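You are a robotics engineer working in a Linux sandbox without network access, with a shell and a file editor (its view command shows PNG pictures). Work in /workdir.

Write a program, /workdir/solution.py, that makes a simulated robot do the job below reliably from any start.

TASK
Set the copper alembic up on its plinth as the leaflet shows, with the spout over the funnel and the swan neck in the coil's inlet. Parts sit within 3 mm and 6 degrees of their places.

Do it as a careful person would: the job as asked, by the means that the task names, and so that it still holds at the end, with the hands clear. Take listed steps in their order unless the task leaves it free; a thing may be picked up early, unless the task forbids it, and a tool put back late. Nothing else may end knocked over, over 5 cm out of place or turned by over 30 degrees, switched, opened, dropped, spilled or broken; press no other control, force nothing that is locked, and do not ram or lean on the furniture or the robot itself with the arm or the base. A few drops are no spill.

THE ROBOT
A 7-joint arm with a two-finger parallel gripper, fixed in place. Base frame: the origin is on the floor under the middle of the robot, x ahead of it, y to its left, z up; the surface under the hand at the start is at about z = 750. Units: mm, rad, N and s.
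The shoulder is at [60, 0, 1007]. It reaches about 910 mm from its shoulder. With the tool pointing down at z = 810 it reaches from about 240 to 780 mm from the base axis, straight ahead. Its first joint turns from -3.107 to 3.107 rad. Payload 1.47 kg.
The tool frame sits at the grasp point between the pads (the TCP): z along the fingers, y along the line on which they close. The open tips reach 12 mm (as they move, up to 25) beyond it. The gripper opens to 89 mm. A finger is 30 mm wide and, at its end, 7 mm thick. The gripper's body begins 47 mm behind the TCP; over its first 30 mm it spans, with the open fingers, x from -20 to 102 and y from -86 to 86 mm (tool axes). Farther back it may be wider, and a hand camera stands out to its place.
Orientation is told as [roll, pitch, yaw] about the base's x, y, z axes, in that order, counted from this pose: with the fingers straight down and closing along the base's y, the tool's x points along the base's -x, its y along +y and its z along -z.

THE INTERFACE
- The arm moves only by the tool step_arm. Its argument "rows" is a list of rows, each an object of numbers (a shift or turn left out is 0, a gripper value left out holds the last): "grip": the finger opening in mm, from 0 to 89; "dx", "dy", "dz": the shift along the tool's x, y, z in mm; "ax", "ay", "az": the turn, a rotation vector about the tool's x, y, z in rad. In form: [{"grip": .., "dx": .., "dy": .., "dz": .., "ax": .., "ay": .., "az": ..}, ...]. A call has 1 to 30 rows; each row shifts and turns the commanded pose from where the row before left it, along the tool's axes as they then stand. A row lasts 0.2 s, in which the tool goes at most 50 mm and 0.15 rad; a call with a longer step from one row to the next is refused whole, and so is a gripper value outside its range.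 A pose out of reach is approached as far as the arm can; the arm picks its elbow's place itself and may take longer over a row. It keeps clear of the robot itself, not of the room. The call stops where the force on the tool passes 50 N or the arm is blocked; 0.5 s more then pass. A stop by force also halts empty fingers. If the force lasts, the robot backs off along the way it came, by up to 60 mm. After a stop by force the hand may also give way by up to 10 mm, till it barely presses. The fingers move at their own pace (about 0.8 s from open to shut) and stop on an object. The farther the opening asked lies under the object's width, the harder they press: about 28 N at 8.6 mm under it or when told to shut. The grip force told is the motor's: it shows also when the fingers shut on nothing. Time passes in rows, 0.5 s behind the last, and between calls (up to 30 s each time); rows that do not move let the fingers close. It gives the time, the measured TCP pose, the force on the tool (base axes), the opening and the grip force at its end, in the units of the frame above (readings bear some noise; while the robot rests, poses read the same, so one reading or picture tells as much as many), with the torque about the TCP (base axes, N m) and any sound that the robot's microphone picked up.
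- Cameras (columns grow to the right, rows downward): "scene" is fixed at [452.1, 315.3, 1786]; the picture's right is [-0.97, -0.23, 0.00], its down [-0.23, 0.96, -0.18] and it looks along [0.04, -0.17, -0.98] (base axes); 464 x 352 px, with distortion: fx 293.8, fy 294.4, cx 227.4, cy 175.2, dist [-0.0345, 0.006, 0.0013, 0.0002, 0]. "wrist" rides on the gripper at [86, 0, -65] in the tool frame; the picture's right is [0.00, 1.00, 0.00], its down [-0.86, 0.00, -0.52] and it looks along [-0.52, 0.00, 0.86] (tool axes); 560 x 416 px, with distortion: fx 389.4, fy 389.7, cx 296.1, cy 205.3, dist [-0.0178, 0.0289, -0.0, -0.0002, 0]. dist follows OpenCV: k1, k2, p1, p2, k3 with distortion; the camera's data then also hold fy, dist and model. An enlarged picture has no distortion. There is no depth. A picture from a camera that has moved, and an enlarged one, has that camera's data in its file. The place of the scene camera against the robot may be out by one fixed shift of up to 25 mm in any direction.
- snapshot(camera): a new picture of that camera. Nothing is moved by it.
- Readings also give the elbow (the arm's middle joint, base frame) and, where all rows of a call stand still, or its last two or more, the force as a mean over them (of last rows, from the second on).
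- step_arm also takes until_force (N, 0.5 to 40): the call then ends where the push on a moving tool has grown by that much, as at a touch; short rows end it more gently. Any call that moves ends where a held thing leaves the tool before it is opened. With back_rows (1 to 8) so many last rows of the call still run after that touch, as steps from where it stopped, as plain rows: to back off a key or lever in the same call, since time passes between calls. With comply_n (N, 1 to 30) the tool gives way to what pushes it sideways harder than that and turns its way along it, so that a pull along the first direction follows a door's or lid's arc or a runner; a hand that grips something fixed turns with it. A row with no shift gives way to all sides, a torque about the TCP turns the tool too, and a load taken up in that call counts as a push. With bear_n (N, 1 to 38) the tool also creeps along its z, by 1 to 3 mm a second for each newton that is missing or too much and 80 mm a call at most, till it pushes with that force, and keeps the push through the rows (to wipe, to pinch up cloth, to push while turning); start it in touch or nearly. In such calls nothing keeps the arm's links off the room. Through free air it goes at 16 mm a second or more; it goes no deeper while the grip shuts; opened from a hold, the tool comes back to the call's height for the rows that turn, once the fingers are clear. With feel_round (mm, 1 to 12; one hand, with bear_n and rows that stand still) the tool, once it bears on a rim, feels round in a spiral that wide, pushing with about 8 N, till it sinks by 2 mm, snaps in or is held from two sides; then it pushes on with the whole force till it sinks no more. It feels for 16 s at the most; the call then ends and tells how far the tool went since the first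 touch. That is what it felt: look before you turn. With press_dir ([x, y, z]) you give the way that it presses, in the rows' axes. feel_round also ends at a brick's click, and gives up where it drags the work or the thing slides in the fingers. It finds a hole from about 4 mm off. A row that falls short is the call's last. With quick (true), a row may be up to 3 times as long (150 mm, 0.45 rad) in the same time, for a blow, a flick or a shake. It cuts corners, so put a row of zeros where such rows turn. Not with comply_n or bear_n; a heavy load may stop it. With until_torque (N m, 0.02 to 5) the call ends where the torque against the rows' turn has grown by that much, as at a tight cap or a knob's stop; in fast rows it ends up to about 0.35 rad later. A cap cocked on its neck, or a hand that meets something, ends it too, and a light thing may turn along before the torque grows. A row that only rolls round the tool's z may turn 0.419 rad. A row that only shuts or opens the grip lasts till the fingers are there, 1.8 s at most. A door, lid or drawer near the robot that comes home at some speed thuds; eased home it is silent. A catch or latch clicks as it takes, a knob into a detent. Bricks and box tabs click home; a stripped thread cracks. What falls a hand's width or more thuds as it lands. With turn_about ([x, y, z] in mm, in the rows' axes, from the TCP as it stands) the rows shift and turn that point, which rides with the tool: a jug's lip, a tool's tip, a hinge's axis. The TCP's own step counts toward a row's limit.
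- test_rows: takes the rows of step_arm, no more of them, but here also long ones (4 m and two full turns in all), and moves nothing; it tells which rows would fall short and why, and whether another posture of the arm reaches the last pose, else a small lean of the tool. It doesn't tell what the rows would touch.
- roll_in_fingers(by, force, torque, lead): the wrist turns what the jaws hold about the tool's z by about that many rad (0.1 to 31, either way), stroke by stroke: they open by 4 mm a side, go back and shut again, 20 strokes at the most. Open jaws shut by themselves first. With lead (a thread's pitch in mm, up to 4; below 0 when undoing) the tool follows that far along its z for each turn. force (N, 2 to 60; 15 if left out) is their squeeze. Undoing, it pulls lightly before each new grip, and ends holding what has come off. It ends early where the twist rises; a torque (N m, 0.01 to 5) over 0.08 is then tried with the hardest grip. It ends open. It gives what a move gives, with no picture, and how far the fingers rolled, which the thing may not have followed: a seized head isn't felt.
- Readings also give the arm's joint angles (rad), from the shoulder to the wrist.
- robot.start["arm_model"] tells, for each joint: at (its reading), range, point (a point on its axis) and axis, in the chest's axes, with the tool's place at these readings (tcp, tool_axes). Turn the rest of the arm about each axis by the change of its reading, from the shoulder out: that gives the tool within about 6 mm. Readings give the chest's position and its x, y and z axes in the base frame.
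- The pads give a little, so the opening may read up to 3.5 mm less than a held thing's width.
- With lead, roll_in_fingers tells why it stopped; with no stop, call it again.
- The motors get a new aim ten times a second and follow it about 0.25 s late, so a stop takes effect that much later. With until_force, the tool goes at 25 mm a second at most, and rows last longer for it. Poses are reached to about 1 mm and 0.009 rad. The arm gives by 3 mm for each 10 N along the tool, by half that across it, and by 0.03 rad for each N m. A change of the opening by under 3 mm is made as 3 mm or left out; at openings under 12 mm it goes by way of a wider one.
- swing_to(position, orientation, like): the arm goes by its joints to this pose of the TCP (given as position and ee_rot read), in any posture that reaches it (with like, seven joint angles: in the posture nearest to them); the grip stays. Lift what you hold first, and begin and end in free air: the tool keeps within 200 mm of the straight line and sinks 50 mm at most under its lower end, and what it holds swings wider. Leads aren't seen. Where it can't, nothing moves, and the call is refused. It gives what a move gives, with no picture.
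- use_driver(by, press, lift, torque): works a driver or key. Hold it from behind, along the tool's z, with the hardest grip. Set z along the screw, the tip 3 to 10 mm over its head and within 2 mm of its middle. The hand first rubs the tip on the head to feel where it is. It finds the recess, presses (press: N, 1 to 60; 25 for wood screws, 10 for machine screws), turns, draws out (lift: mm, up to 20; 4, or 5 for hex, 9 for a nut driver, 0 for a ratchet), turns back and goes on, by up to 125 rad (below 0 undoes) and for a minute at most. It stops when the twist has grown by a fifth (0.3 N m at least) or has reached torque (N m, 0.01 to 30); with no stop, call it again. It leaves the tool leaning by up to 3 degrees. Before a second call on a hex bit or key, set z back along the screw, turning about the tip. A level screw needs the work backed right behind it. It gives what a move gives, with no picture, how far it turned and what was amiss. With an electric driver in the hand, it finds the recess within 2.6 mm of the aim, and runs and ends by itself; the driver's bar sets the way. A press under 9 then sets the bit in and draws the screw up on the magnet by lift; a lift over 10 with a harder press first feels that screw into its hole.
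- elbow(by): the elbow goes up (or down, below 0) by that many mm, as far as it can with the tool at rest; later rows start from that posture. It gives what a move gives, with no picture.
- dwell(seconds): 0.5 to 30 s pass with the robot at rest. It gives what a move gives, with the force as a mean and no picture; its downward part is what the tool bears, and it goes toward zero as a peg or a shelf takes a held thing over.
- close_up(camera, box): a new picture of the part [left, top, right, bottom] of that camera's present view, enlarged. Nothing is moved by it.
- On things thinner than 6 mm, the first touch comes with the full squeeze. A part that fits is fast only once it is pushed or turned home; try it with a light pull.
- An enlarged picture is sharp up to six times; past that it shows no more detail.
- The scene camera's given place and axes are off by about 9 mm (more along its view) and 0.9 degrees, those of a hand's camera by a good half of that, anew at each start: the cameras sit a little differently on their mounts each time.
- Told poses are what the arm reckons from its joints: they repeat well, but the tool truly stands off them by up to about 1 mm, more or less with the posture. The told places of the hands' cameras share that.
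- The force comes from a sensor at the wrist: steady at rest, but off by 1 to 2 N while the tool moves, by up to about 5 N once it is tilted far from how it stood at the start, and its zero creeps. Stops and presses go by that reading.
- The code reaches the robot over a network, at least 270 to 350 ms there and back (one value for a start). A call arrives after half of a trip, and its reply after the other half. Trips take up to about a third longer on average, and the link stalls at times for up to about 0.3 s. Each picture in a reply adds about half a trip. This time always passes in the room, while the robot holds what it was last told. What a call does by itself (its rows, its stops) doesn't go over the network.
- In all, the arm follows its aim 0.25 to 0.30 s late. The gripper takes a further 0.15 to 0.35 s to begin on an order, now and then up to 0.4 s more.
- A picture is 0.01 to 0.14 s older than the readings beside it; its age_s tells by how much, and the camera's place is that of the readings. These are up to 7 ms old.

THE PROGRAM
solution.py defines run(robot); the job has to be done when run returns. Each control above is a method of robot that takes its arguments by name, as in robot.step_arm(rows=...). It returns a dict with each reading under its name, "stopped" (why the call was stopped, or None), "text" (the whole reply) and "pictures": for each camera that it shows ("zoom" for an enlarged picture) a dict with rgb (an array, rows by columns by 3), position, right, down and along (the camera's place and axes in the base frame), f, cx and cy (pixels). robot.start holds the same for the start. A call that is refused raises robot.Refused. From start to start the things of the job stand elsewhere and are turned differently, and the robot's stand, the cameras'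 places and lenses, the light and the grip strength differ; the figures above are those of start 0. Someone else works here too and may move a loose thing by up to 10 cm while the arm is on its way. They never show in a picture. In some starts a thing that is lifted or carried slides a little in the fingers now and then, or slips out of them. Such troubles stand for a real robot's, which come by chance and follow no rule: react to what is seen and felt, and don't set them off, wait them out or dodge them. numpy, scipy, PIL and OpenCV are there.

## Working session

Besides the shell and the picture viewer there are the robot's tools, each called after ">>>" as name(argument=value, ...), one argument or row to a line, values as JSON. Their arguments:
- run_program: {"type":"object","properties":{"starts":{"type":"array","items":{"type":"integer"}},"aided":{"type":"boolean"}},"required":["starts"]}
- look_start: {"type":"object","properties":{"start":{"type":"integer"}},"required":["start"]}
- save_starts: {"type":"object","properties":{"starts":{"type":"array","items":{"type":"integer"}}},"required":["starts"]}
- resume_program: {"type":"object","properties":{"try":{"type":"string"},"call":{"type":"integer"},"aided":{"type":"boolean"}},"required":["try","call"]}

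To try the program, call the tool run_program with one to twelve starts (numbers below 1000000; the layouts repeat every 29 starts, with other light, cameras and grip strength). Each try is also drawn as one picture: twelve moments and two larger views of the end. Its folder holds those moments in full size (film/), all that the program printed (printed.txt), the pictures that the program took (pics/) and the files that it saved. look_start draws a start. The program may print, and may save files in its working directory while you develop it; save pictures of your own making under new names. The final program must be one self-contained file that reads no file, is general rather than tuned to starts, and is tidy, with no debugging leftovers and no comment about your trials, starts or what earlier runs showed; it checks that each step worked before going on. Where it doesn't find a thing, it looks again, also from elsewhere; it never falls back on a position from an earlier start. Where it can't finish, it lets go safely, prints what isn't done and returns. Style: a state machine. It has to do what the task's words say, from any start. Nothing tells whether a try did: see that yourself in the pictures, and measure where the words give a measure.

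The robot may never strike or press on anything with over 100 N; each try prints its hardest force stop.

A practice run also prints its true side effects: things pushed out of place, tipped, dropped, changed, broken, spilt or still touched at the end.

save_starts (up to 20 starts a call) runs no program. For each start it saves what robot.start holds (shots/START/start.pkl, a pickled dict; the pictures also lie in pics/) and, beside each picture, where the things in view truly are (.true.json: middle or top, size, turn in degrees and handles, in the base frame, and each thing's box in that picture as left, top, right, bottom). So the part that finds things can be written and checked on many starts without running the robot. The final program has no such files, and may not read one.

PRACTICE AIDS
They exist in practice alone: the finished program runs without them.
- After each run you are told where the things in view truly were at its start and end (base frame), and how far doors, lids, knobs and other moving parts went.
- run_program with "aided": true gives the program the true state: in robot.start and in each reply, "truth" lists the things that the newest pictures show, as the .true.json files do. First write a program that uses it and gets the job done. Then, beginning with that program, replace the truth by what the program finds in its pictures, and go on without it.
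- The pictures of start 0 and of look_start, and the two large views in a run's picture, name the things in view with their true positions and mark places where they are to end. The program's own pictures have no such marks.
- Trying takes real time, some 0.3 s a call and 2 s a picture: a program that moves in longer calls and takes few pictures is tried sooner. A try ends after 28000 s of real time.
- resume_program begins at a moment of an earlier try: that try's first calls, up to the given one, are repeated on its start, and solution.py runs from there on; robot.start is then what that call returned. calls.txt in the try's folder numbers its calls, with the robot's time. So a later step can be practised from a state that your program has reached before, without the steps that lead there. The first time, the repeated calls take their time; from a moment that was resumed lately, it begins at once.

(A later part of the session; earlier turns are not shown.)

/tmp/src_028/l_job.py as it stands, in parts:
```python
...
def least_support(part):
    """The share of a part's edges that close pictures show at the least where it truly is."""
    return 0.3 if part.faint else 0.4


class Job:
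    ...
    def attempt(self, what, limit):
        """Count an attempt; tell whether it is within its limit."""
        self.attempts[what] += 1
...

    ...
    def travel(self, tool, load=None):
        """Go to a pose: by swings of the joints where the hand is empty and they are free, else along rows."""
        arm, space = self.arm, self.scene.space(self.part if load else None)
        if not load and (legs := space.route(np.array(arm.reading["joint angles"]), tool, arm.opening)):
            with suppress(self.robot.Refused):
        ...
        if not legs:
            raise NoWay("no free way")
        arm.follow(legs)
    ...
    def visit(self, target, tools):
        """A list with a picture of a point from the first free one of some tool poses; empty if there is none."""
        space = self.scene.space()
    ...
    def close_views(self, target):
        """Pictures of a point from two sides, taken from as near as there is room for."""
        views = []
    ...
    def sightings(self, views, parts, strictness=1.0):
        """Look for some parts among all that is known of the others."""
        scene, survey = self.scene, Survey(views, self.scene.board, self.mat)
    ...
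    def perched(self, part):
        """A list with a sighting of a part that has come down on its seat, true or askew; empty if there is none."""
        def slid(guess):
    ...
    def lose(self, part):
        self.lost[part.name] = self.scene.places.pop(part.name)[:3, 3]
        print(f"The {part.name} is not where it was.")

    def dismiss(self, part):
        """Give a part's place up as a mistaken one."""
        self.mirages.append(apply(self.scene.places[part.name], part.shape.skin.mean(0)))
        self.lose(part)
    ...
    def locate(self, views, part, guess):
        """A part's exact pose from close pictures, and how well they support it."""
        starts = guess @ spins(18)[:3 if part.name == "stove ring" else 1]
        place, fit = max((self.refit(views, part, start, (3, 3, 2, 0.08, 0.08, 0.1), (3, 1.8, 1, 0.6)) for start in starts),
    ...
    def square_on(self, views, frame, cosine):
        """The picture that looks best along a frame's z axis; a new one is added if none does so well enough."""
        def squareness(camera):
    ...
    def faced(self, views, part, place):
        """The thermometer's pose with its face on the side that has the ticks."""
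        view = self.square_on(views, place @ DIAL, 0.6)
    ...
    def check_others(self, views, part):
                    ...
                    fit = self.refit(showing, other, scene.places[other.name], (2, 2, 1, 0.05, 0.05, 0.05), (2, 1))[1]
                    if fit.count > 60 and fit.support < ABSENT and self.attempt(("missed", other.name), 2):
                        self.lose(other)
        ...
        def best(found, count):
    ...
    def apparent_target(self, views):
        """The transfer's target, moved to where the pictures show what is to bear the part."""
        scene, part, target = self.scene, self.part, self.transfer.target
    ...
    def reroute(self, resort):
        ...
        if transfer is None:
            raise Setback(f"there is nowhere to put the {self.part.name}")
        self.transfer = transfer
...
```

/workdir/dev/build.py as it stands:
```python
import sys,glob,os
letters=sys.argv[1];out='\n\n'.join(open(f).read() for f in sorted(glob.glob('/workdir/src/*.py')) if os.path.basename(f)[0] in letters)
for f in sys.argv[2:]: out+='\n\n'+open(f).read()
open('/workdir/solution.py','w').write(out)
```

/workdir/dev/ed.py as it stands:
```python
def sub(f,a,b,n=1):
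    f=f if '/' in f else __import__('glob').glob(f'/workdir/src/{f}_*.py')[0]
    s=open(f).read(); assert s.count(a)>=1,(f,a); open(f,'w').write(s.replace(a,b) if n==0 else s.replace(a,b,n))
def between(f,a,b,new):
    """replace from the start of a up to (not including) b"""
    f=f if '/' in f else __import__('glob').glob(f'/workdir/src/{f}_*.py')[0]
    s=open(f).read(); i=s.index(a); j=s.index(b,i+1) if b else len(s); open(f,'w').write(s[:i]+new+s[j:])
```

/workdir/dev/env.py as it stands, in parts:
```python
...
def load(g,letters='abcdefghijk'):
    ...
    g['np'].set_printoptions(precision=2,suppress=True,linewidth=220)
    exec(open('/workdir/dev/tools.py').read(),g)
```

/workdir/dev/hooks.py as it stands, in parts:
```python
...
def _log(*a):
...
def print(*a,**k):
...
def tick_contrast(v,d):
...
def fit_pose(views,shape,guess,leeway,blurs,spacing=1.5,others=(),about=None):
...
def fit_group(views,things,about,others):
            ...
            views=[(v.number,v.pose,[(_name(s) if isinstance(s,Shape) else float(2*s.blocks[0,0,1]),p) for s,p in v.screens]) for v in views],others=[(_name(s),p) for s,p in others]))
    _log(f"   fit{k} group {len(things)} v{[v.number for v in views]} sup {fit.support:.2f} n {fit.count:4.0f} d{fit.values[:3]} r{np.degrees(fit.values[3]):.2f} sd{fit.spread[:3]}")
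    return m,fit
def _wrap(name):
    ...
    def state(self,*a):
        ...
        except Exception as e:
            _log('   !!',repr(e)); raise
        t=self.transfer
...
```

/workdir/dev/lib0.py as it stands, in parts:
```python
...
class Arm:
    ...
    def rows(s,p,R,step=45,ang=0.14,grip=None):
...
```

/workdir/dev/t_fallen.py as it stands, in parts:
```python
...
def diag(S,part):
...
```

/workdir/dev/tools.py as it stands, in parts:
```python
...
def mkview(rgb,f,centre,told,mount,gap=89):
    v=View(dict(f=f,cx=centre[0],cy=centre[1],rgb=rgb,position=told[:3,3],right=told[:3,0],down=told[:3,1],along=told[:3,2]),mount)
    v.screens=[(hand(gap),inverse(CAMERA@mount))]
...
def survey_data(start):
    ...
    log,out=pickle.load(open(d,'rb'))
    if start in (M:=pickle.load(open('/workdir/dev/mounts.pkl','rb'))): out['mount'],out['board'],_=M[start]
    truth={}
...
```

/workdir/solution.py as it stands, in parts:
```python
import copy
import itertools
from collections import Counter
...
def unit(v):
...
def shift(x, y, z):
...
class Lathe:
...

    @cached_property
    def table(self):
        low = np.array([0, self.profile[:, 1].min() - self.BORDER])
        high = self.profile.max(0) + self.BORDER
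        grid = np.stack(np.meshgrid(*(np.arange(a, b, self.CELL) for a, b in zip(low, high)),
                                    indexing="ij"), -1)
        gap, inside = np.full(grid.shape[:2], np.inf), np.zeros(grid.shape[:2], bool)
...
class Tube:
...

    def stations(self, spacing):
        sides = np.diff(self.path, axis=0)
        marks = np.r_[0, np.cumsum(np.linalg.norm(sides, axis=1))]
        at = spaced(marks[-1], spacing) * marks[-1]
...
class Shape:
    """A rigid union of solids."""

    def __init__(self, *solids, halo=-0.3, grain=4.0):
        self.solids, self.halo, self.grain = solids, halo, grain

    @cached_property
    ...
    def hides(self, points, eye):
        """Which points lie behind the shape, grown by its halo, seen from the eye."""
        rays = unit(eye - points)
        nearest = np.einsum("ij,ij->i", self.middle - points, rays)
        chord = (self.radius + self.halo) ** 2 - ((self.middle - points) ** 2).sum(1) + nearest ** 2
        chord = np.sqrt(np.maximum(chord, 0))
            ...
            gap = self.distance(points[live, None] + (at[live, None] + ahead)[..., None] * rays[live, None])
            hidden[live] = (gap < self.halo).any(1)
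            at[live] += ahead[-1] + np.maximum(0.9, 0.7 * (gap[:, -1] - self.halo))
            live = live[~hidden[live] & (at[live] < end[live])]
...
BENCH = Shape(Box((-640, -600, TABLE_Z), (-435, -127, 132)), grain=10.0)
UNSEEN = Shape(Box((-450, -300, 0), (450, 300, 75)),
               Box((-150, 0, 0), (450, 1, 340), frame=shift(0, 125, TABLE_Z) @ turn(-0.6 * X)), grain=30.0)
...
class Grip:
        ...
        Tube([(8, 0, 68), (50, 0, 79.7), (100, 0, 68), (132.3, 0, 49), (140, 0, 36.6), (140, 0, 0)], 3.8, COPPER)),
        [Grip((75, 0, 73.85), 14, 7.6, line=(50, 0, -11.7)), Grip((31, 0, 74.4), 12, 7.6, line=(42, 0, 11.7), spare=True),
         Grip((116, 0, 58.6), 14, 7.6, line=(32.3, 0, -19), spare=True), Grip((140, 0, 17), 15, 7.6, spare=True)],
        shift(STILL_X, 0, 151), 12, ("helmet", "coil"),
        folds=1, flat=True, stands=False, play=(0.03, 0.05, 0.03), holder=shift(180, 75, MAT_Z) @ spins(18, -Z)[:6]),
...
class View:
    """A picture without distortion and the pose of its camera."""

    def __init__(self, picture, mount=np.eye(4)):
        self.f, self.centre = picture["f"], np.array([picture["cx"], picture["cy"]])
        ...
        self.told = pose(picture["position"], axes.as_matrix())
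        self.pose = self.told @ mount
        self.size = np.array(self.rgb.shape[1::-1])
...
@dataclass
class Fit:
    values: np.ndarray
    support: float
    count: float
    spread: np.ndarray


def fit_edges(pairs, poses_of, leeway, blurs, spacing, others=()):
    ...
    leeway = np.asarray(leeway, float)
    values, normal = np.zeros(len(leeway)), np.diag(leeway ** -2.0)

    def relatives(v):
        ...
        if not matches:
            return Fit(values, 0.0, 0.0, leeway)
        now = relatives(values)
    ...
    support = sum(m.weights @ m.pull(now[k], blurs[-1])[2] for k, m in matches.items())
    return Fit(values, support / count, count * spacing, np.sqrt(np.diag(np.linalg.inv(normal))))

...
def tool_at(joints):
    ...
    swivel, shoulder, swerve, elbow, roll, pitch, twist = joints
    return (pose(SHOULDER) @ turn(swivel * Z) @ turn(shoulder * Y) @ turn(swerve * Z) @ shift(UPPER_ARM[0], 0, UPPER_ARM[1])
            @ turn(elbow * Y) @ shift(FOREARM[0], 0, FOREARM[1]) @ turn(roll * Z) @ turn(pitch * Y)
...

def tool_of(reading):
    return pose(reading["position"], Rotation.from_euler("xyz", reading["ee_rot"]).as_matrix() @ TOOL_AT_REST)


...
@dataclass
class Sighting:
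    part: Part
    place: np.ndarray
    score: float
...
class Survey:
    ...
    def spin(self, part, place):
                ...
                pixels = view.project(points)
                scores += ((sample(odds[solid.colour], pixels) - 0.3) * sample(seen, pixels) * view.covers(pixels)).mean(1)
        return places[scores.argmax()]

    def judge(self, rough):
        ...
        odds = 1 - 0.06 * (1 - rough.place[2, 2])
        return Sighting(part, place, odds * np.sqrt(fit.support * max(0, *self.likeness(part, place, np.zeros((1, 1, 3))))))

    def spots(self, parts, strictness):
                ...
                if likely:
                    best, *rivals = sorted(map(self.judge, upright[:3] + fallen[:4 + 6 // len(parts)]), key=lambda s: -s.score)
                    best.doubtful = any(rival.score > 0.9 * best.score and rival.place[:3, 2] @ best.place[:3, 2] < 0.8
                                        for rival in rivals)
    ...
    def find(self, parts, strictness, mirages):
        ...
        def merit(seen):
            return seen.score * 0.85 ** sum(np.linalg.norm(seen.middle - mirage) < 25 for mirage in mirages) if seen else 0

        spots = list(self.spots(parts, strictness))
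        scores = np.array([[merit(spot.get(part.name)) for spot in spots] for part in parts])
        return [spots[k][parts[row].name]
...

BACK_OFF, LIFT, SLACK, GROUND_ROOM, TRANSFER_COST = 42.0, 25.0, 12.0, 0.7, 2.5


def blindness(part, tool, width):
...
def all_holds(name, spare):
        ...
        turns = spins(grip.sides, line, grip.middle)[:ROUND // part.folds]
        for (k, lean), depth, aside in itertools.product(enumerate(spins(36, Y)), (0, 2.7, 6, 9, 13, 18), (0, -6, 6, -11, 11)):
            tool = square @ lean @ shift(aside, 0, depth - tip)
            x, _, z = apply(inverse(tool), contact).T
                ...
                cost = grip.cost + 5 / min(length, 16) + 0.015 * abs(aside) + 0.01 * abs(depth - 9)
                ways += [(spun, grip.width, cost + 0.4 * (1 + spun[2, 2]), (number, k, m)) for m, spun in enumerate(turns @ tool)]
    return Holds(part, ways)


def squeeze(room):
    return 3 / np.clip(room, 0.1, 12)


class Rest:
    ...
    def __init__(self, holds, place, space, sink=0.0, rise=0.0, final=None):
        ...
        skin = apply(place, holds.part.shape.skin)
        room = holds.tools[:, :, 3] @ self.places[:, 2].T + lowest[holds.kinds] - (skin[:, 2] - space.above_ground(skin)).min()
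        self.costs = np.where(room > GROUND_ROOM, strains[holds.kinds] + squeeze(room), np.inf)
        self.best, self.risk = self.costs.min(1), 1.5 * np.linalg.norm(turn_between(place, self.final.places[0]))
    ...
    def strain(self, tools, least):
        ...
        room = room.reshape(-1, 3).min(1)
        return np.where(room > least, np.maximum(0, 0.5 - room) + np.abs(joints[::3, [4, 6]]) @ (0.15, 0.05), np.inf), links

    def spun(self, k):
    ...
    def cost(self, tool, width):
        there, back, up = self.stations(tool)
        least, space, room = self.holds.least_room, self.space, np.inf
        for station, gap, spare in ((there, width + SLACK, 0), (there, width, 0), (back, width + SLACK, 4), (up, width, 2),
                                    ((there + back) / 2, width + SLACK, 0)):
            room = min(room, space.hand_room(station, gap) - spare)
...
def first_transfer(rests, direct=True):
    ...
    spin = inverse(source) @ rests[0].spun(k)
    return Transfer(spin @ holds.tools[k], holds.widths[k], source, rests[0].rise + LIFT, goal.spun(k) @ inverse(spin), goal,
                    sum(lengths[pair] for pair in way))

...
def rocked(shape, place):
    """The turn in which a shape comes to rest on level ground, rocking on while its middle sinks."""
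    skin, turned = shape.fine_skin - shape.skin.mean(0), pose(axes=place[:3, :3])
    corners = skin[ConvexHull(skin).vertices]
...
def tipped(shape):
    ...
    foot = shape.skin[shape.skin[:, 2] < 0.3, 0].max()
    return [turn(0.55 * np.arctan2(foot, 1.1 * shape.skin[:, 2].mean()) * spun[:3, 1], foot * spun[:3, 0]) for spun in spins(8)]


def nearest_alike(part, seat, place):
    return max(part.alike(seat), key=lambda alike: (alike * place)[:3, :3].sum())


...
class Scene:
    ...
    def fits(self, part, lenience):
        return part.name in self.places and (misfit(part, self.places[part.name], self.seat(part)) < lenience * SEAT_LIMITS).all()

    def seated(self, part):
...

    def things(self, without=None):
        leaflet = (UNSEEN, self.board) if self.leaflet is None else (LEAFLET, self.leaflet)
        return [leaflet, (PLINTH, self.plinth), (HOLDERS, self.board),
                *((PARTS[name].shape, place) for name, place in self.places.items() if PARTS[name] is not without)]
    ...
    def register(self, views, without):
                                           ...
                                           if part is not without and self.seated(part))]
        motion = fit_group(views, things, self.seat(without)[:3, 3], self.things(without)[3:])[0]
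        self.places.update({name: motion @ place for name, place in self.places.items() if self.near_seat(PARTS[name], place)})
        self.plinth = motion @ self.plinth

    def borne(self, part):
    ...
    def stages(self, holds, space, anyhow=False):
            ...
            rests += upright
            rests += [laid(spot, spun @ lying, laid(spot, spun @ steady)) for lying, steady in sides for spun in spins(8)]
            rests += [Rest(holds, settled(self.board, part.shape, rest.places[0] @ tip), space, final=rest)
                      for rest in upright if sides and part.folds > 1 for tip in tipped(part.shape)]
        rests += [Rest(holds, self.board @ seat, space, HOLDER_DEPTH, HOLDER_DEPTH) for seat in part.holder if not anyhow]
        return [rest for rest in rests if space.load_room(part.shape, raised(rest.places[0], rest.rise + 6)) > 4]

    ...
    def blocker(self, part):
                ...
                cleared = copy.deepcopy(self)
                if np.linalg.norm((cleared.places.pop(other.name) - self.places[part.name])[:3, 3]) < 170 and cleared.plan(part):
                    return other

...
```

```bash
cd /workdir && cat > /tmp/e5.py <<'E'
import sys; sys.path.insert(0,'/workdir/dev')
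from ed import *
sub('a','import copy\n','''"""Set the copper alembic up on its plinth, in the order that its leaflet shows.

The kit is described as simple solids. Their edges are fitted to the hand
camera's pictures to find the plinth, the loose parts and the part that is in
the fingers. Grasps and routes are planned round all that has been seen, and
the state machine at the end of this file sets one part after another.
"""

import copy
''')
# solids
sub('b','''    """A rigid union of solids."""

    def __init__(self, *solids, halo=-0.3, grain=4.0):
        self.solids, self.halo, self.grain = solids, halo, grain
''','''    """A rigid union of solids; grain is the spacing of the points on its skin."""

    GRAZE = 0.3

    def __init__(self, *solids, grain=4.0):
        self.solids, self.grain = solids, grain
''')
sub('b','''    @cached_property
    def radius(self):''','''    @cached_property
    def centroid(self):
        return self.skin.mean(0)

    @cached_property
    def radius(self):''')
sub('b','behind the shape, grown by its halo, seen from the eye.','behind the shape, seen from the eye; a ray that only grazes it passes.')
sub('b','(self.radius + self.halo) ** 2','(self.radius - self.GRAZE) ** 2')
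sub('b','(gap < self.halo)','(gap < -self.GRAZE)')
sub('b','(gap[:, -1] - self.halo)','(gap[:, -1] + self.GRAZE)')
sub('b','''    def table(self):
        low = np.array''','''    def table(self):
        """The lowest corner of a grid over radius and height, and the signed distances on it."""
        low = np.array''')
sub('b','''    def table(self):
        low, high = self.path''','''    def table(self):
        """The lowest corner of a grid round the pipe, and the signed distances on it."""
        low, high = self.path''')
sub('b','''    def stations(self, spacing):
''','''    def stations(self, spacing):
        """Evenly spaced points on the pipe's middle line, and its direction at each."""
''')
# kit
sub('c','''        [Grip((75, 0, 73.85), 14, 7.6, line=(50, 0, -11.7)), Grip((31, 0, 74.4), 12, 7.6, line=(42, 0, 11.7), spare=True),
''','''        [Grip((75, 0, 73.85), 14, 7.6, line=(50, 0, -11.7)),
         Grip((31, 0, 74.4), 12, 7.6, line=(42, 0, 11.7), spare=True),
''')
sub('c','''UNSEEN = Shape(''','''
# The room that is kept clear till the loose parts and the leaflet have been found.
UNSEEN = Shape(''')
# fitting
sub('d','''class Fit:
    values: np.ndarray
    support: float
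    count: float
    spread: np.ndarray
''','''class Fit:
    """Fitted values, the share of the shapes' edges that the pictures show, and those edges' length."""
    values: np.ndarray
    support: float
    length: float
''')
sub('d','''    values, normal = np.zeros(len(leeway)), np.diag(leeway ** -2.0)
''','''    values = np.zeros(len(leeway))
''')
sub('d','Fit(values, 0.0, 0.0, leeway)','Fit(values, 0.0, 0.0)')
sub('d','Fit(values, support / count, count * spacing, np.sqrt(np.diag(np.linalg.inv(normal))))','Fit(values, support / count, count * spacing)')
sub('d','def __init__(self, picture, mount=np.eye(4)):','def __init__(self, picture):')
sub('d','self.pose = self.told @ mount','self.pose = self.told')
sub('d','''    """A picture without distortion and the pose of its camera."""''','''    """A picture without distortion, its camera's told and true pose, and the screens that ride with the camera."""''')
sub('/workdir/dev/tools.py','''along=told[:3,2]),mount)''','''along=told[:3,2]));v.pose=v.told@mount''')
# robot
between('e','    return (pose(SHOULDER) @ turn(swivel','\n\ndef tool_of','''    upper_arm = turn(swivel * Z) @ turn(shoulder * Y) @ turn(swerve * Z) @ shift(UPPER_ARM[0], 0, UPPER_ARM[1])
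    forearm = turn(elbow * Y) @ shift(FOREARM[0], 0, FOREARM[1]) @ turn(roll * Z)
    wrist = turn(pitch * Y) @ shift(-WRIST[0], 0, WRIST[1]) @ turn((twist + np.pi) * Z)
    return pose(SHOULDER) @ upper_arm @ forearm @ wrist
''')
# survey
sub('i','part.shape.skin.mean(0)','part.shape.centroid',0)
sub('i','''class Sighting:
''','''class Sighting:
    """Where a part seems to lie; it is doubtful if another way of lying fits nearly as well."""
''')
sub('i','''                scores += ((sample(odds[solid.colour], pixels) - 0.3) * sample(seen, pixels) * view.covers(pixels)).mean(1)
''','''                shown = sample(seen, pixels) * view.covers(pixels)
                scores += ((sample(odds[solid.colour], pixels) - 0.3) * shown).mean(1)
''')
sub('i','''        return Sighting(part, place, odds * np.sqrt(fit.support * max(0, *self.likeness(part, place, np.zeros((1, 1, 3))))))
''','''        likeness = max(0, *self.likeness(part, place, np.zeros((1, 1, 3))))
        return Sighting(part, place, odds * np.sqrt(fit.support * likeness))
''')
sub('i','''                    best, *rivals = sorted(map(self.judge, upright[:3] + fallen[:4 + 6 // len(parts)]), key=lambda s: -s.score)
''','''                    judged = map(self.judge, upright[:3] + fallen[:4 + 6 // len(parts)])
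                    best, *rivals = sorted(judged, key=lambda sighting: -sighting.score)
''')
sub('i','''            return seen.score * 0.85 ** sum(np.linalg.norm(seen.middle - mirage) < 25 for mirage in mirages) if seen else 0
''','''            return seen.score * 0.85 ** sum(np.linalg.norm(seen.middle - mirage) < 25 for mirage in mirages)
''')
sub('i','''[[merit(spot.get(part.name)) for spot in spots] for part in parts]''','''[[merit(spot[part.name]) if part.name in spot else 0 for spot in spots] for part in parts]''')
# planning
sub('j','''        for (k, lean), depth, aside in itertools.product(enumerate(spins(36, Y)), (0, 2.7, 6, 9, 13, 18), (0, -6, 6, -11, 11)):
''','''        for (k, lean), depth, aside in itertools.product(enumerate(spins(36, Y)), PAD_DEPTHS, PAD_ASIDES):
''')
sub('j','''                ways += [(spun, grip.width, cost + 0.4 * (1 + spun[2, 2]), (number, k, m)) for m, spun in enumerate(turns @ tool)]
''','''                ways += [(spun, grip.width, cost + 0.4 * (1 + spun[2, 2]), (number, k, m))
                         for m, spun in enumerate(turns @ tool)]
''')
sub('j','= 42.0, 25.0, 12.0, 0.7, 2.5\n','= 42.0, 25.0, 12.0, 0.7, 2.5\nPAD_DEPTHS, PAD_ASIDES = (0, 2.7, 6, 9, 13, 18), (0, -6, 6, -11, 11)\n')
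sub('j','''        room = holds.tools[:, :, 3] @ self.places[:, 2].T + lowest[holds.kinds] - (skin[:, 2] - space.above_ground(skin)).min()
''','''        ground = (skin[:, 2] - space.above_ground(skin)).min()
        room = holds.tools[:, :, 3] @ self.places[:, 2].T + lowest[holds.kinds] - ground
''')
sub('j','''        return np.where(room > least, np.maximum(0, 0.5 - room) + np.abs(joints[::3, [4, 6]]) @ (0.15, 0.05), np.inf), links
''','''        strain = np.maximum(0, 0.5 - room) + np.abs(joints[::3, [4, 6]]) @ (0.15, 0.05)
        return np.where(room > least, strain, np.inf), links
''')
sub('j','''        there, back, up = self.stations(tool)
''','''        """What a tool pose costs, with all that stands round it."""
        there, back, up = self.stations(tool)
''')
sub('j','''        for station, gap, spare in ((there, width + SLACK, 0), (there, width, 0), (back, width + SLACK, 4), (up, width, 2),
                                    ((there + back) / 2, width + SLACK, 0)):''','''        for station, gap, spare in ((there, width + SLACK, 0), (there, width, 0), (back, width + SLACK, 4),
                                    (up, width, 2), ((there + back) / 2, width + SLACK, 0)):''')
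sub('j','''rests[0].rise + LIFT, goal.spun(k) @ inverse(spin), goal,
                    sum(''','''rests[0].rise + LIFT,
                    goal.spun(k) @ inverse(spin), goal, sum(''')
sub('j','''def squeeze(room):
''','''def squeeze(room):
    """The cost of working with little room."""
''')
# scene
sub('k','shape.fine_skin - shape.skin.mean(0)','shape.fine_skin - shape.centroid')
sub('k','''    return [turn(0.55 * np.arctan2(foot, 1.1 * shape.skin[:, 2].mean()) * spun[:3, 1], foot * spun[:3, 0]) for spun in spins(8)]
''','''    angle = 0.55 * np.arctan2(foot, 1.1 * shape.centroid[2])
    return [turn(angle * spun[:3, 1], foot * spun[:3, 0]) for spun in spins(8)]
''')
sub('k','''        return part.name in self.places and (misfit(part, self.places[part.name], self.seat(part)) < lenience * SEAT_LIMITS).all()
''','''        return (part.name in self.places
                and (misfit(part, self.places[part.name], self.seat(part)) < lenience * SEAT_LIMITS).all())
''')
sub('k','''        self.places.update({name: motion @ place for name, place in self.places.items() if self.near_seat(PARTS[name], place)})
''','''        self.places.update({name: motion @ place for name, place in self.places.items()
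                            if self.near_seat(PARTS[name], place)})
''')
sub('k','''            rests += [laid(spot, spun @ lying, laid(spot, spun @ steady)) for lying, steady in sides for spun in spins(8)]
''','''            rests += [laid(spot, spun @ lying, laid(spot, spun @ steady))
                      for lying, steady in sides for spun in spins(8)]
''')
sub('k','''        rests += [Rest(holds, self.board @ seat, space, HOLDER_DEPTH, HOLDER_DEPTH) for seat in part.holder if not anyhow]
''','''        if not anyhow:
            rests += [Rest(holds, self.board @ seat, space, HOLDER_DEPTH, HOLDER_DEPTH) for seat in part.holder]
''')
sub('k','''                if np.linalg.norm((cleared.places.pop(other.name) - self.places[part.name])[:3, 3]) < 170 and cleared.plan(part):
''','''                apart = np.linalg.norm((cleared.places.pop(other.name) - self.places[part.name])[:3, 3])
                if apart < 170 and cleared.plan(part):
''')
sub('k','''    def things(self, without=None):
''','''    def things(self, without=None):
        """(shape, pose) pairs: the leaflet, the plinth, the holders, and then the parts."""
''')
sub('k','''def nearest_alike(part, seat, place):
''','''def nearest_alike(part, seat, place):
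    """Of the poses in which a part looks as it does on its seat, the nearest to a given one."""
''')
sub('k',"= fit_group(views, things, self.seat(without)[:3, 3], self.things(without)[3:])[0]","= fit_group(views, things, self.seat(without)[:3, 3], self.things(without)[3:])[0]")
E
python /tmp/e5.py && mv src/l_job.py /tmp/l_job_old.py && cat > src/l_skills.py <<'E'
# --------------------------------------------------------- moving and looking

BACK = shift(0, 0, -BACK_OFF)
PLAIN, SURE, ABSENT = 0.58, 0.52, 0.27  # shares of a part's edges that its pictures show


def least_support(part):
    """The share of a part's edges that close pictures show at the least where it truly is."""
    return 0.3 if part.faint else 0.4


def best_fit(fits):
    """Of some (pose, fit) pairs, the one that the pictures support best."""
    return max(fits, key=lambda found: found[1].support)


class Skills:
    """What the robot knows, and the ways of moving and looking that the states share."""

    def __init__(self, robot):
        self.robot, self.arm = robot, Arm(robot)
        self.scene = self.mat = None
        self.part = self.transfer = None
        self.grasped, self.clearness = None, 0.0  # the part's pose in the tool's frame, and how well it showed
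        self.lost = {}  # the last known points of the parts that have to be searched for
        self.doubtful, self.mirages = set(), []
        self.attempts = Counter()

    def attempt(self, what, limit):
        """Count an attempt; tell whether it is within its limit."""
        self.attempts[what] += 1
        return self.attempts[what] <= limit

    def travel(self, tool, load=None):
        """Go to a pose: by swings of the joints where the hand is empty and they are free, else along rows."""
        arm, space = self.arm, self.scene.space(self.part if load else None)
        if not load and (legs := space.route(np.array(arm.reading["joint angles"]), tool, arm.opening)):
            with suppress(self.robot.Refused):
                for leg in legs:
                    arm.swing(leg[-1])
                return
        legs = space.route(solve_arm(arm.aim)[0][0], tool, self.transfer.width if load else arm.opening, load)
        if not legs:
            raise NoWay("no free way")
        arm.follow(legs)

    def withdraw(self):
        """Open the hand, draw it back from whatever it is at, and raise it over the loose parts."""
        arm, space = self.arm, self.scene.space()
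        if arm.opening == 0 and arm.gap > 3:
            arm.grip(min(OPEN, round(arm.gap) + SLACK))
        for tool in (arm.aim @ BACK, raised(arm.aim @ BACK, max(0, TABLE_HEIGHT + 110 - arm.aim[2, 3]))):
            if space.room(tool, arm.opening) > min(8, space.room(arm.aim, arm.opening)):
                arm.feel(tool, 10, 5)

    def visit(self, target, tools):
        """A list with a picture of a point from the first free one of some tool poses; empty if there is none."""
        space = self.scene.space()

        def free(tool):
            eye = (tool @ CAMERA)[:3, 3]
            return space.room(tool, OPEN) > TRAVEL_ROOM and space.line_room(eye, target + 100 * unit(eye - target)) > 20

        for tool in itertools.islice(filter(free, tools), 3):
            with suppress(NoWay):
                self.travel(tool)
                self.arm.grip(OPEN)
                return [self.arm.look()]
        return []

    def views_of(self, targets, distance, angles=((0.54, 0.0),)):
        """Pictures of some points, each from some (lean, roll) angles."""
        return [view for target in targets for lean, roll in angles
                for view in self.visit(target, vantages(target, distance, lean, roll))]

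    def close_views(self, target):
        """Pictures of a point from two sides, taken from as near as there is room for."""
        views = []
        for distance, roll in itertools.product((200, 260, 330), (1.0, 2.4)):
            if len(views) < 2:
                views += self.views_of([target], distance, ((0.2, -roll), (0.2, roll)))
        return views

    def board_views(self, spots):
        """Wide pictures of some spots, given in the board's frame."""
        return self.views_of([apply(self.scene.board, (*spot, MAT_Z)) for spot in spots], 430)

    def square_on(self, views, frame, cosine):
        """The picture that looks best along a frame's z axis; a new one is added if none does so well enough."""
        def squareness(camera):
            return abs(facing(frame, camera[:3, 3]))

        if max(squareness(view.pose) for view in views) < cosine:
            tools = np.concatenate([vantages(frame[:3, 3], 190, lean, roll)
                                    for lean in (0.2, 1.0) for roll in (-2.4, -1.2, 0, 1.2, 2.4)])
            tools = sorted(tools, key=lambda tool: -min(np.sqrt(cosine), squareness(tool @ CAMERA)))
            views += self.visit(frame[:3, 3], tools)
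        return max(views, key=lambda view: squareness(view.pose))

    def sightings(self, views, parts, strictness=1.0):
        """Look for some parts among all that is known of the others."""
        if not views:
            return []
        scene, survey = self.scene, Survey(views, self.scene.board, self.mat)
        survey.explain(*scene.things()[0], 8)
        survey.explain(RINGS, scene.plinth, 1)
        survey.explain(HOLDERS, scene.board, 0)
        for name in scene.places.keys() - {part.name for part in parts}:
            survey.explain(PARTS[name].shape, scene.places[name])
        return survey.find(parts, strictness, self.mirages)

    def perched(self, part):
        """A list with a sighting of a part that has come down on its seat, true or askew; empty if there is none."""
        def slid(guess):
            scores = sum(edginess(view, part.shape, guess, slides) for view in views)
            return np.max(scores), pose(slides[np.argmax(scores)]) @ guess

        seat, slides = self.scene.seat(part), ground_grid(np.eye(4), (-24, -24), (24.1, 24.1), 1.5, 0).reshape(-1, 3)
        views = self.views_of([apply(seat, part.shape.middle)], 240, ((0.7, -0.8), (0.7, 0.8)))
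        perches = (0, 0), (0, part.sink), (0.2, min(part.sink, 12)), (0.2, part.sink), (0.5, part.sink + 8)
        guesses = [raised(turn(tilt * heading(angle), seat[:3, 3]) @ seat, height) @ spun
                   for tilt, height in perches for angle in np.arange(6 if tilt else 1) * np.pi / 3
                   for spun in spins(6 if part.folds == 1 and not part.flat else 1)]
        guesses = [seat, *(guess for _, guess in sorted(map(slid, guesses), key=lambda found: -found[0])[:10])]
        place, fit = best_fit(self.refit(views, part, guess, (3, 3, 3, 0.12, 0.12, 0.3), (3, 1.8, 1))
                              for guess in guesses)
        return [Sighting(part, place, fit.support)] if fit.support > SURE else []

    def note(self, sightings):
        for seen in sightings:
            self.scene.places[seen.part.name] = seen.place
            self.lost.pop(seen.part.name, None)
            if seen.doubtful:
                self.doubtful.add(seen.part.name)

    def lose(self, part):
        self.lost[part.name] = self.scene.places.pop(part.name)[:3, 3]
        print(f"The {part.name} is not where it was.")

    def dismiss(self, part):
        """Give a part's place up as a mistaken one."""
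        self.mirages.append(apply(self.scene.places[part.name], part.shape.centroid))
        self.lose(part)

    def refit(self, views, part, guess, leeway, blurs):
        """Fit a part to pictures in which the other things may hide some of it."""
        return fit_pose(views, part.shape, guess, leeway, blurs, others=self.scene.things(part)[1:])

    def locate(self, views, part, guess):
        """A part's exact pose from close pictures, and its fit."""
        place, fit = best_fit(self.refit(views, part, start, (3, 3, 2, 0.08, 0.08, 0.1), (3, 1.8, 1, 0.6))
                              for start in guess @ spins(18)[:3 if part.name == "stove ring" else 1])
        if part.name == "coil" and fit.support > ABSENT:
            view = self.square_on(views, place @ shift(0, 0, 46), 0.985)
            place, fit = self.refit(views, part, fit_spoke(view, place), (1, 1, 1, 0.03, 0.03, 0.01), (1.5, 0.6))
            place = fit_spoke(view, place)
        if part.name == "bucket" and fit.support > ABSENT:
            place, fit = self.refit(views, part, fit_spout(views, place), (1, 1, 1, 0.03, 0.03, 0.03), (1.5, 0.6))
        return place, fit

    def faced(self, views, part, place):
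        """The thermometer's pose with its face on the side that has the ticks."""
        view = self.square_on(views, place @ DIAL, 0.6)
        places = [self.refit(views, part, turned, (1, 1, 1, 0.04, 0.04, 0.06), (1.5, 0.8, 0.5))[0]
                  for turned in place @ spins(2)]
        ticks = max(tick_contrast(view, fitted @ DIAL) for fitted in places) > 0.003
        return max(places, key=lambda fitted: facing(fitted @ DIAL, view.pose[:3, 3]) * (1 if ticks else -1))

    def check_others(self, views, part):
        """Make sure that the other loose parts in the pictures are still where they were."""
        scene = self.scene
        for other in scene.to_do():
            if other is not part and other.name in scene.places:
                middle = apply(scene.places[other.name], other.shape.middle)
                showing = [view for view in views if view.covers(view.project(middle), 15)
                           and not view.screened(middle[None], scene.things(other)[3:])[0]]
                if showing:
                    fit = self.refit(showing, other, scene.places[other.name], (2, 2, 1, 0.05, 0.05, 0.05), (2, 1))[1]
                    if fit.length > 60 and fit.support < ABSENT and self.attempt(("missed", other.name), 2):
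                        self.lose(other)

    def look_at_load(self, leeway, search=True):
        """Take a picture and find in it how the part sits in the fingers; search: also if it has rolled or slid far."""
        arm, part = self.arm, self.part
        if not self.holding():
            raise Setback(f"the {part.name} has left the fingers")
        view = arm.look()
        riding = copy.copy(view)
        riding.pose = CAMERA @ arm.mount
        others = [(other, inverse(arm.aim) @ place) for other, place in self.scene.things(part)[1:]]
        pads = (fingertip(arm.gap) - 9) * Z

        def fitted(guess, leeway, blurs=(1.2, 0.6, 0.35), spacing=1.5):
            leeway = np.maximum(leeway, (0, 0, 0, *part.play))
            return fit_pose([riding], part.shape, guess, leeway, blurs, spacing, others, pads)

        def ranked(fits):
            return sorted((found for found in fits if found[1].length > 0.5 * fit.length),
                          key=lambda found: -found[1].support)

        def bettered(fits, margin):
            better = [found for found in ranked(fits) if found[1].support > margin * fit.support]
            return better[0] if better else (self.grasped, fit)

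        self.grasped, fit = fitted(self.grasped, leeway, (2.5, 1.2, 0.6, 0.35))
        if search and any(part.play):
            rolls = [turn(roll * unit(part.grips[0].line), part.grips[0].middle) for roll in (-0.25, -0.13, 0.13, 0.25)]
            self.grasped, fit = bettered([fitted(self.grasped @ roll, leeway) for roll in rolls], 1.06)
        if search and fit.support < 0.87 * self.clearness:
            slides = [nudge((x, 0, z, 0, tilt, 0))
                      for x, z, tilt in itertools.product((-7, 0, 7), (-7, 0, 7, 14), (-0.25, 0, 0.25))]
            rough = ranked(fitted(slide @ self.grasped, (5, 0.7, 5, 0.03, 0.15, 0.03), (2.5, 1.2), 3.0)
                           for slide in slides)
            fine = [fitted(place, (1.5, 0.7, 1.5, 0.02, 0.04, 0.02)) for place, _ in rough[:4]]
            self.grasped, fit = bettered(fine, 1.27)
        if search:
            self.clearness = fit.support
            if fit.support < ABSENT:
                raise Setback(f"the {part.name} cannot be made out in the fingers")
        view.screens.append((part.shape, inverse(riding.pose) @ self.grasped))
        return view

    def holding(self):
        return self.grasped is not None and self.arm.laden and self.arm.gap > max(3, self.transfer.width - 12)

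    def has_slid(self):
        """Whether the part sits in the fingers so differently that the way to its target has to be planned anew."""
        slide = self.grasped @ self.transfer.hold
        return np.linalg.norm(slide[:3, 3]) > 4 or np.linalg.norm(turn_between(np.eye(4), slide)) > 0.07

    def reroute(self, resort):
        """Choose where to put the part down, held as it now is."""
        transfer = self.scene.landing(self.part, self.transfer, inverse(self.grasped), resort)
        if transfer is None:
            raise Setback(f"there is nowhere to put the {self.part.name}")
        self.transfer = transfer

    def apparent_target(self, views):
        """The transfer's target, moved to where the pictures show what is to bear the part."""
        scene, part, target = self.scene, self.part, self.transfer.target
        if not self.transfer.goal.sink:
            return target
        if not scene.near_seat(part, target):
            return fit_group(views, [(HOLDERS, scene.board)], target[:3, 3], scene.things(part)[3:])[0] @ target
        scene.register(views, part)
        for bearer in map(PARTS.get, part.bearers):
            scene.places[bearer.name], _ = self.refit(views, bearer, scene.places[bearer.name],
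                                                      (0.4, 0.4, 0.15, 0.003, 0.003, 0.003), (0.8, 0.4))
        return scene.borne(part) @ nearest_alike(part, scene.seat(part), target)
E
cat > src/m_job.py <<'E'
# ---------------------------------------------------------- the state machine

MAX_ATTEMPTS, MAX_SETBACKS, TIME_LIMIT = 20, 8, 3000.0
TABLE_SPOTS = (560, 80), (520, -220), (420, 380), (380, 0)
BOARD_SPOTS = (-300, -160), (-100, -160), (100, -160), (300, -160), (300, 80), (100, 80), (-100, 80), (-300, 80)
RIM_SPOTS = (-380, 220), (-130, 250), (420, 60), (420, -220), (150, -270), (-150, -270), (-400, -60)
AROUND = np.array([(-60, -60, 0), (60, -60, 0), (60, 60, 0), (-60, 60, 0)])
PROBES = [0 * X, *(1.4 * heading(k * np.pi / 3) for k in range(6)),
          *(2.5 * heading((k + 0.5) * np.pi / 3) for k in range(6))]


class Job(Skills):
    """Each state is a method that returns the next state, or None at the end.

    find_plinth, survey, then for each part: choose, inspect, grasp, carry, insert, release, check; at last review.
    A missing part leads to search, one that is hemmed in to make_room, and a failed step to recover or give_up.
    """

    def __init__(self, robot):
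        super().__init__(robot)
        self.awkward = {}  # the costs of the parts that would be hard to reach once the still has grown
        self.early = False  # whether the part at hand is only being put aside
        self.shaken = False  # whether something may have fallen on the still

    def run(self):
        state = self.find_plinth
        while state:
            try:
                state = state()
            except Exception as trouble:
                print(f"{state.__name__}: {trouble}")
                state = self.after_setback(state)
            if state and self.arm.reading["time_s"] > TIME_LIMIT:
                state = self.give_up
        amiss = [name for name, part in PARTS.items() if not (self.scene and self.scene.fits(part, 1.3))]
        print("Not on its seat: " + ", ".join(amiss) if amiss else "The alembic is set up.")

    def after_setback(self, state):
        """The state that follows one that has failed."""
        if state == self.give_up:
            return None
        if not self.attempt(("setbacks", self.part and self.part.name), MAX_SETBACKS):
            return self.give_up
        return self.recover if self.part else self.find_plinth

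    def find_plinth(self):
        """Look over the table from high up till the plinth shows."""
        arm = self.arm
        if not self.attempt("plinth", 3):
            return self.give_up
        arm.glide(raised(arm.aim, 1220 - arm.aim[2, 3]), stride=45)
        for spot in TABLE_SPOTS:
            arm.swing(vantages(np.array([*spot, TABLE_HEIGHT]), 600, 0.54, 0)[0])
            plinth = spot_plinth(arm.look())
            if plinth is not None:
                plinth = pose(plinth[:3, 3]) @ turn(np.arctan2(plinth[1, 0], plinth[0, 0]) * Z)
                self.scene = Scene(plinth, plinth)
                return self.survey
        raise Setback("the plinth is not to be seen")

    def survey(self):
        """Calibrate the camera on the plinth and the board, and find the leaflet and the parts."""
        scene, arm = self.scene, self.arm
        close = self.views_of([scene.plinth[:3, 3]], 270,
                              ((0.3, -2.2), (0.6, -1.2), (1.2, 0), (0, 0), (0.6, 1.2), (0.3, 2.2)))
        wide = self.board_views(BOARD_SPOTS)
        mount, board, plinth, fit = calibrate(close + wide, scene.plinth)
        if fit.support < 0.4:
            raise Setback("the board does not look as it should")
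        arm.mount, scene.board, scene.plinth = mount, board, plinth
        for view in wide:
            view.pose = view.told @ mount
        self.mat = mat_tint(wide, board)
        scene.leaflet = Survey(wide, board, self.mat).leaflet()
        self.lost = dict.fromkeys(PARTS)
        self.note(self.sightings(wide, scene.to_do()))
        for part in scene.to_do():
            if part.name in scene.places:
                transfer = scene.when_due(part).plan(part)
                if transfer is None or transfer.cost > EASY_COST:
                    self.awkward[part.name] = transfer.cost if transfer else np.inf
        return self.choose

    def choose(self):
        """Turn to the leaflet's next part, or to an awkward one that had better be put aside first."""
        to_do = self.scene.to_do()
        if not to_do:
            return self.review
        self.part, self.early = to_do[0], False
        if self.part.name not in self.scene.places:
            if self.attempts["searched", self.part.name] > 3:
                return self.give_up
            self.lost.setdefault(self.part.name)
        if self.lost:
            return self.search
        if self.shaken:
            return self.review
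        for part in to_do[1:]:
            transfer = part.name in self.awkward and part.name in self.scene.places and self.scene.plan_ahead(part)
            if transfer and transfer.cost < self.awkward[part.name] - 1:
                self.part, self.early = part, True
                break
        return self.inspect

    def search(self):
        """Look for the lost parts: round their last places, then over the board, then beyond its rim."""
        scene, strictness = self.scene, max(0.55, 0.88 - 0.12 * self.attempts["searched", self.part.name])
        for name, last in list(self.lost.items()):
            if last is not None and scene.space().over_plinth(last):
                self.note(self.perched(PARTS[name]))
            if last is not None and name in self.lost:
                views = self.views_of((*last[:2], TABLE_HEIGHT) + AROUND, 340)
                self.note(self.sightings(views, [PARTS[name]], strictness))
        views = []
        for spots in (BOARD_SPOTS, RIM_SPOTS):
            if self.lost:
                views += self.board_views(spots)
                self.note(self.sightings(views, scene.to_do(), strictness))
        self.attempts.update(("searched", name) for name in self.lost)
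        self.lost.clear()
        return self.choose

    def inspect(self):
        """Measure the part from close by and, unless it is on its seat, plan its transfer."""
        scene, part = self.scene, self.part
        if not self.attempt(part.name, MAX_ATTEMPTS):
            return self.give_up
        views = self.close_views(apply(scene.places[part.name], part.shape.middle))
        on_seat = scene.near_seat(part, scene.places[part.name])
        if on_seat:
            scene.register(views, part)
        guess = scene.places[part.name]
        place, fit = self.locate(views, part, guess)
        if not on_seat and (fit.support < SURE or part.name in self.doubtful):
            self.doubtful.discard(part.name)
            for seen in self.sightings(views, [part], 0.7):
                place, fit = best_fit([(place, fit), self.locate(views, part, seen.place)])
        if fit.support < least_support(part):
            self.dismiss(part)
            return self.choose
        scene.places[part.name] = place
        self.check_others(views, part)
        if self.lost or np.linalg.norm(apply(place, part.shape.middle) - apply(guess, part.shape.middle)) > 30:
            return self.choose
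        if part.name == "thermometer":
            scene.places[part.name] = self.faced(views, part, place)
        if scene.seated(part):
            return self.choose
        self.transfer = scene.plan_ahead(part) if self.early else scene.plan(part)
        return self.grasp if self.transfer else self.make_room

    def make_room(self):
        """Where a part cannot be reached, have what is in the way put aside, and look at the part anew."""
        part = self.part
        print(f"The {part.name} cannot be reached as it lies.")
        self.doubtful.add(part.name)
        self.awkward.pop(part.name, None)
        blocker = not self.early and self.scene.blocker(part)
        if blocker:
            self.awkward[blocker.name] = np.inf
        return self.choose if self.early or self.attempt(("reached", part.name), 3) else self.give_up

    def grasp(self):
        """Take a last look at the part, close the fingers on it and lift it."""
        arm, part, transfer = self.arm, self.part, self.transfer
        arm.grip(transfer.width + SLACK)
        self.travel(transfer.source @ transfer.hold @ BACK)
        views = [arm.look()]
        place, fit = self.refit(views, part, transfer.source, (1, 1, 0.5, 0.01, 0.01, 0.015), (2, 1, 0.5))
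        self.check_others(views, part)
        if fit.support < least_support(part) - 0.05 or self.lost:
            raise Setback(f"things have changed round the {part.name}")
        tool = place @ transfer.hold
        touched = arm.feel(tool @ shift(0, 0, -30), 7, 5) or arm.feel(tool, 7, 4)
        if touched and np.linalg.norm((arm.aim - tool)[:3, 3]) > 2:
            raise Setback(f"the hand met something at the {part.name}")
        arm.grip(0)
        if not -4.5 < arm.gap - transfer.width < 2:
            raise Setback(f"the {part.name} is not in the fingers")
        self.grasped, self.clearness = inverse(tool_of(arm.reading)) @ place, fit.support
        self.awkward.pop(part.name, None)
        self.attempts["held"] = 0
        arm.follow([self.scene.space(part).lift(tool, transfer.width, (part.shape, self.grasped), transfer.lift)], 18)
        self.look_at_load((1.0, 0.7, 1.0, 0.02, 0.03, 0.02))
        return self.carry

    def carry(self):
        """Bring the part over its target."""
        if self.has_slid():
            self.reroute(FORMER)
        hover = raised(self.transfer.target, self.transfer.goal.rise + LIFT)
        self.travel(hover @ inverse(self.grasped), (self.part.shape, self.grasped))
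        return self.insert

    def insert(self):
        """Lower the part; where it meets a rim, lift it and try a little aside."""
        arm, part, goal = self.arm, self.part, self.transfer.goal
        views = [self.look_at_load((0.8, 0.4, 0.8, 0.01, 0.025, 0.01))]
        if self.has_slid():
            return self.carry
        tool = self.apparent_target(views) @ inverse(self.grasped)
        arm.glide(raised(tool, goal.rise + 12), raised(tool, goal.sink + 8), stride=10)
        for aside in PROBES if goal.sink else PROBES[:1]:
            views = [views[0], self.look_at_load((0.4, 0.3, 0.4, 0.005, 0.01, 0.005))]
            if self.has_slid():
                arm.glide(raised(arm.aim, goal.rise + LIFT - goal.sink - 8))
                return self.carry
            target = self.apparent_target(views)
            tool = pose(aside) @ target @ inverse(self.grasped)
            arm.glide(raised(tool, goal.sink + 3))
            arm.trim(raised(tool, goal.sink + 3))
            if arm.creep(raised(tool, -3), 3) and 2 < (arm.aim - tool)[2, 3] < goal.sink - 3:
                arm.creep(raised(tool, -2), 6)
            self.look_at_load((0.4, 0.3, 0.4, 0.005, 0.01, 0.005), search=False)
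            place = arm.aim @ self.grasped
            short, tilt = (place - target)[2, 3], angle_between(place[:3, 2], target[:3, 2])
            if goal.sink and short < min(6, goal.sink / 2) and tilt < 0.07:
                self.scene.places[part.name] = pose(target[:3, 3], place[:3, :3])
                return self.release
            if not goal.sink and short < 8:
                self.scene.places[part.name] = goal.final.places[0] @ inverse(goal.places[0]) @ place
                return self.release
            arm.glide(raised(arm.aim, goal.sink + 8 - short), stride=5)
        arm.glide(raised(arm.aim, goal.rise + LIFT - goal.sink - 8))
        raise Setback(f"the {part.name} does not go home")

    def release(self):
        """Open the fingers and draw them back."""
        self.arm.grip(self.transfer.width + SLACK)
        self.grasped = None
        self.arm.glide(self.arm.aim @ BACK, stride=8)
        return self.check

    def check(self):
        """See where the part has come to rest; on its seat it is inspected too, unless one picture makes all plain."""
        scene, part, views = self.scene, self.part, [self.arm.look()]
        if scene.near_seat(part, scene.places[part.name]):
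            scene.seatings[part.name] += 1
            scene.register(views, part)
        scene.places[part.name], fit = self.refit(views, part, scene.places[part.name],
                                                  (0.7, 0.7, 0.3, 0.005, 0.005, 0.02), (1.5, 0.8, 0.4))
        self.early = False
        return self.inspect if scene.seated(part) and (part.folds == 1 or fit.support < PLAIN) else self.choose

    def review(self):
        """Look the still over from the front, to see that what was seated still is."""
        scene, self.shaken = self.scene, False
        views = self.views_of(apply(scene.plinth, [(-70, 0, 170), (60, 0, 110)]), 290, ((1.5, 0),))
        bearing = set()
        for part in filter(scene.seated, reversed(PARTS.values())):
            fit = self.refit(views, part, scene.places[part.name], (1, 1, 0.5, 0.01, 0.01, 0.02), (2, 1, 0.6))[1]
            if part.name in bearing or (fit.length > 100 and fit.support > ABSENT):
                bearing.update(part.bearers)
            elif fit.length > 100 and self.attempt(("missed", part.name), 2):
                self.lose(part)
        return self.choose if scene.to_do() else None

    def recover(self):
        """Put down what is still held, or else free the hand; then take the part up afresh."""
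        arm, scene, part = self.arm, self.scene, self.part
        if self.holding():
            self.clearness = 1.0
            self.look_at_load((1.5, 0.7, 1.5, 0.02, 0.04, 0.02))
            self.reroute(min(FORMER + self.attempts["held"], ANYHOW))
            self.attempts["held"] += 1
            return self.carry
        self.doubtful.add(part.name)
        if self.grasped is not None:
            scene.places[part.name], self.grasped = arm.aim @ self.grasped, None
            self.shaken = scene.space().over_plinth(scene.places[part.name][:3, 3])
            self.lose(part)
        elif part.name in scene.places and self.attempts["setbacks", part.name] % 3 == 0:
            self.dismiss(part)
        self.withdraw()
        return self.choose

    def give_up(self):
        """Let go of what is held, on something that bears it, and draw back."""
        arm = self.arm
        if self.holding():
            with suppress(Setback, self.robot.Refused):
                self.reroute(ANYHOW)
                self.carry()
            arm.feel(raised(arm.aim, TABLE_HEIGHT - arm.aim[2, 3]), 3, 3)
        if self.part:
            self.withdraw()


def run(robot):
    Job(robot).run()
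E
python - <<'E'
import sys; sys.path.insert(0,'/workdir/dev')
from ed import *
H='/workdir/dev/hooks.py'
sub(H,'fit.count','fit.length',0)
sub(H,' sd{fit.spread[:3]}','')
sub(H,"_log('   !!',repr(e)); raise","_log('   !!',repr(e),'' if isinstance(e,Setback) else _tb.format_exc()); raise")
E
python dev/build.py abcdefghijklm; awk 'length>120{print FILENAME":"FNR": "$0}' src/*.py; grep -n "\.count\b" src/*.py; python -c "
import solution; print('ok')"; wc solution.py
```

```text
ok
  2328  13735 115197 solution.py
```

```bash
cd /workdir
python dev/build.py abcdefghijklm dev/hooks.py
```

```text
(no output)
```

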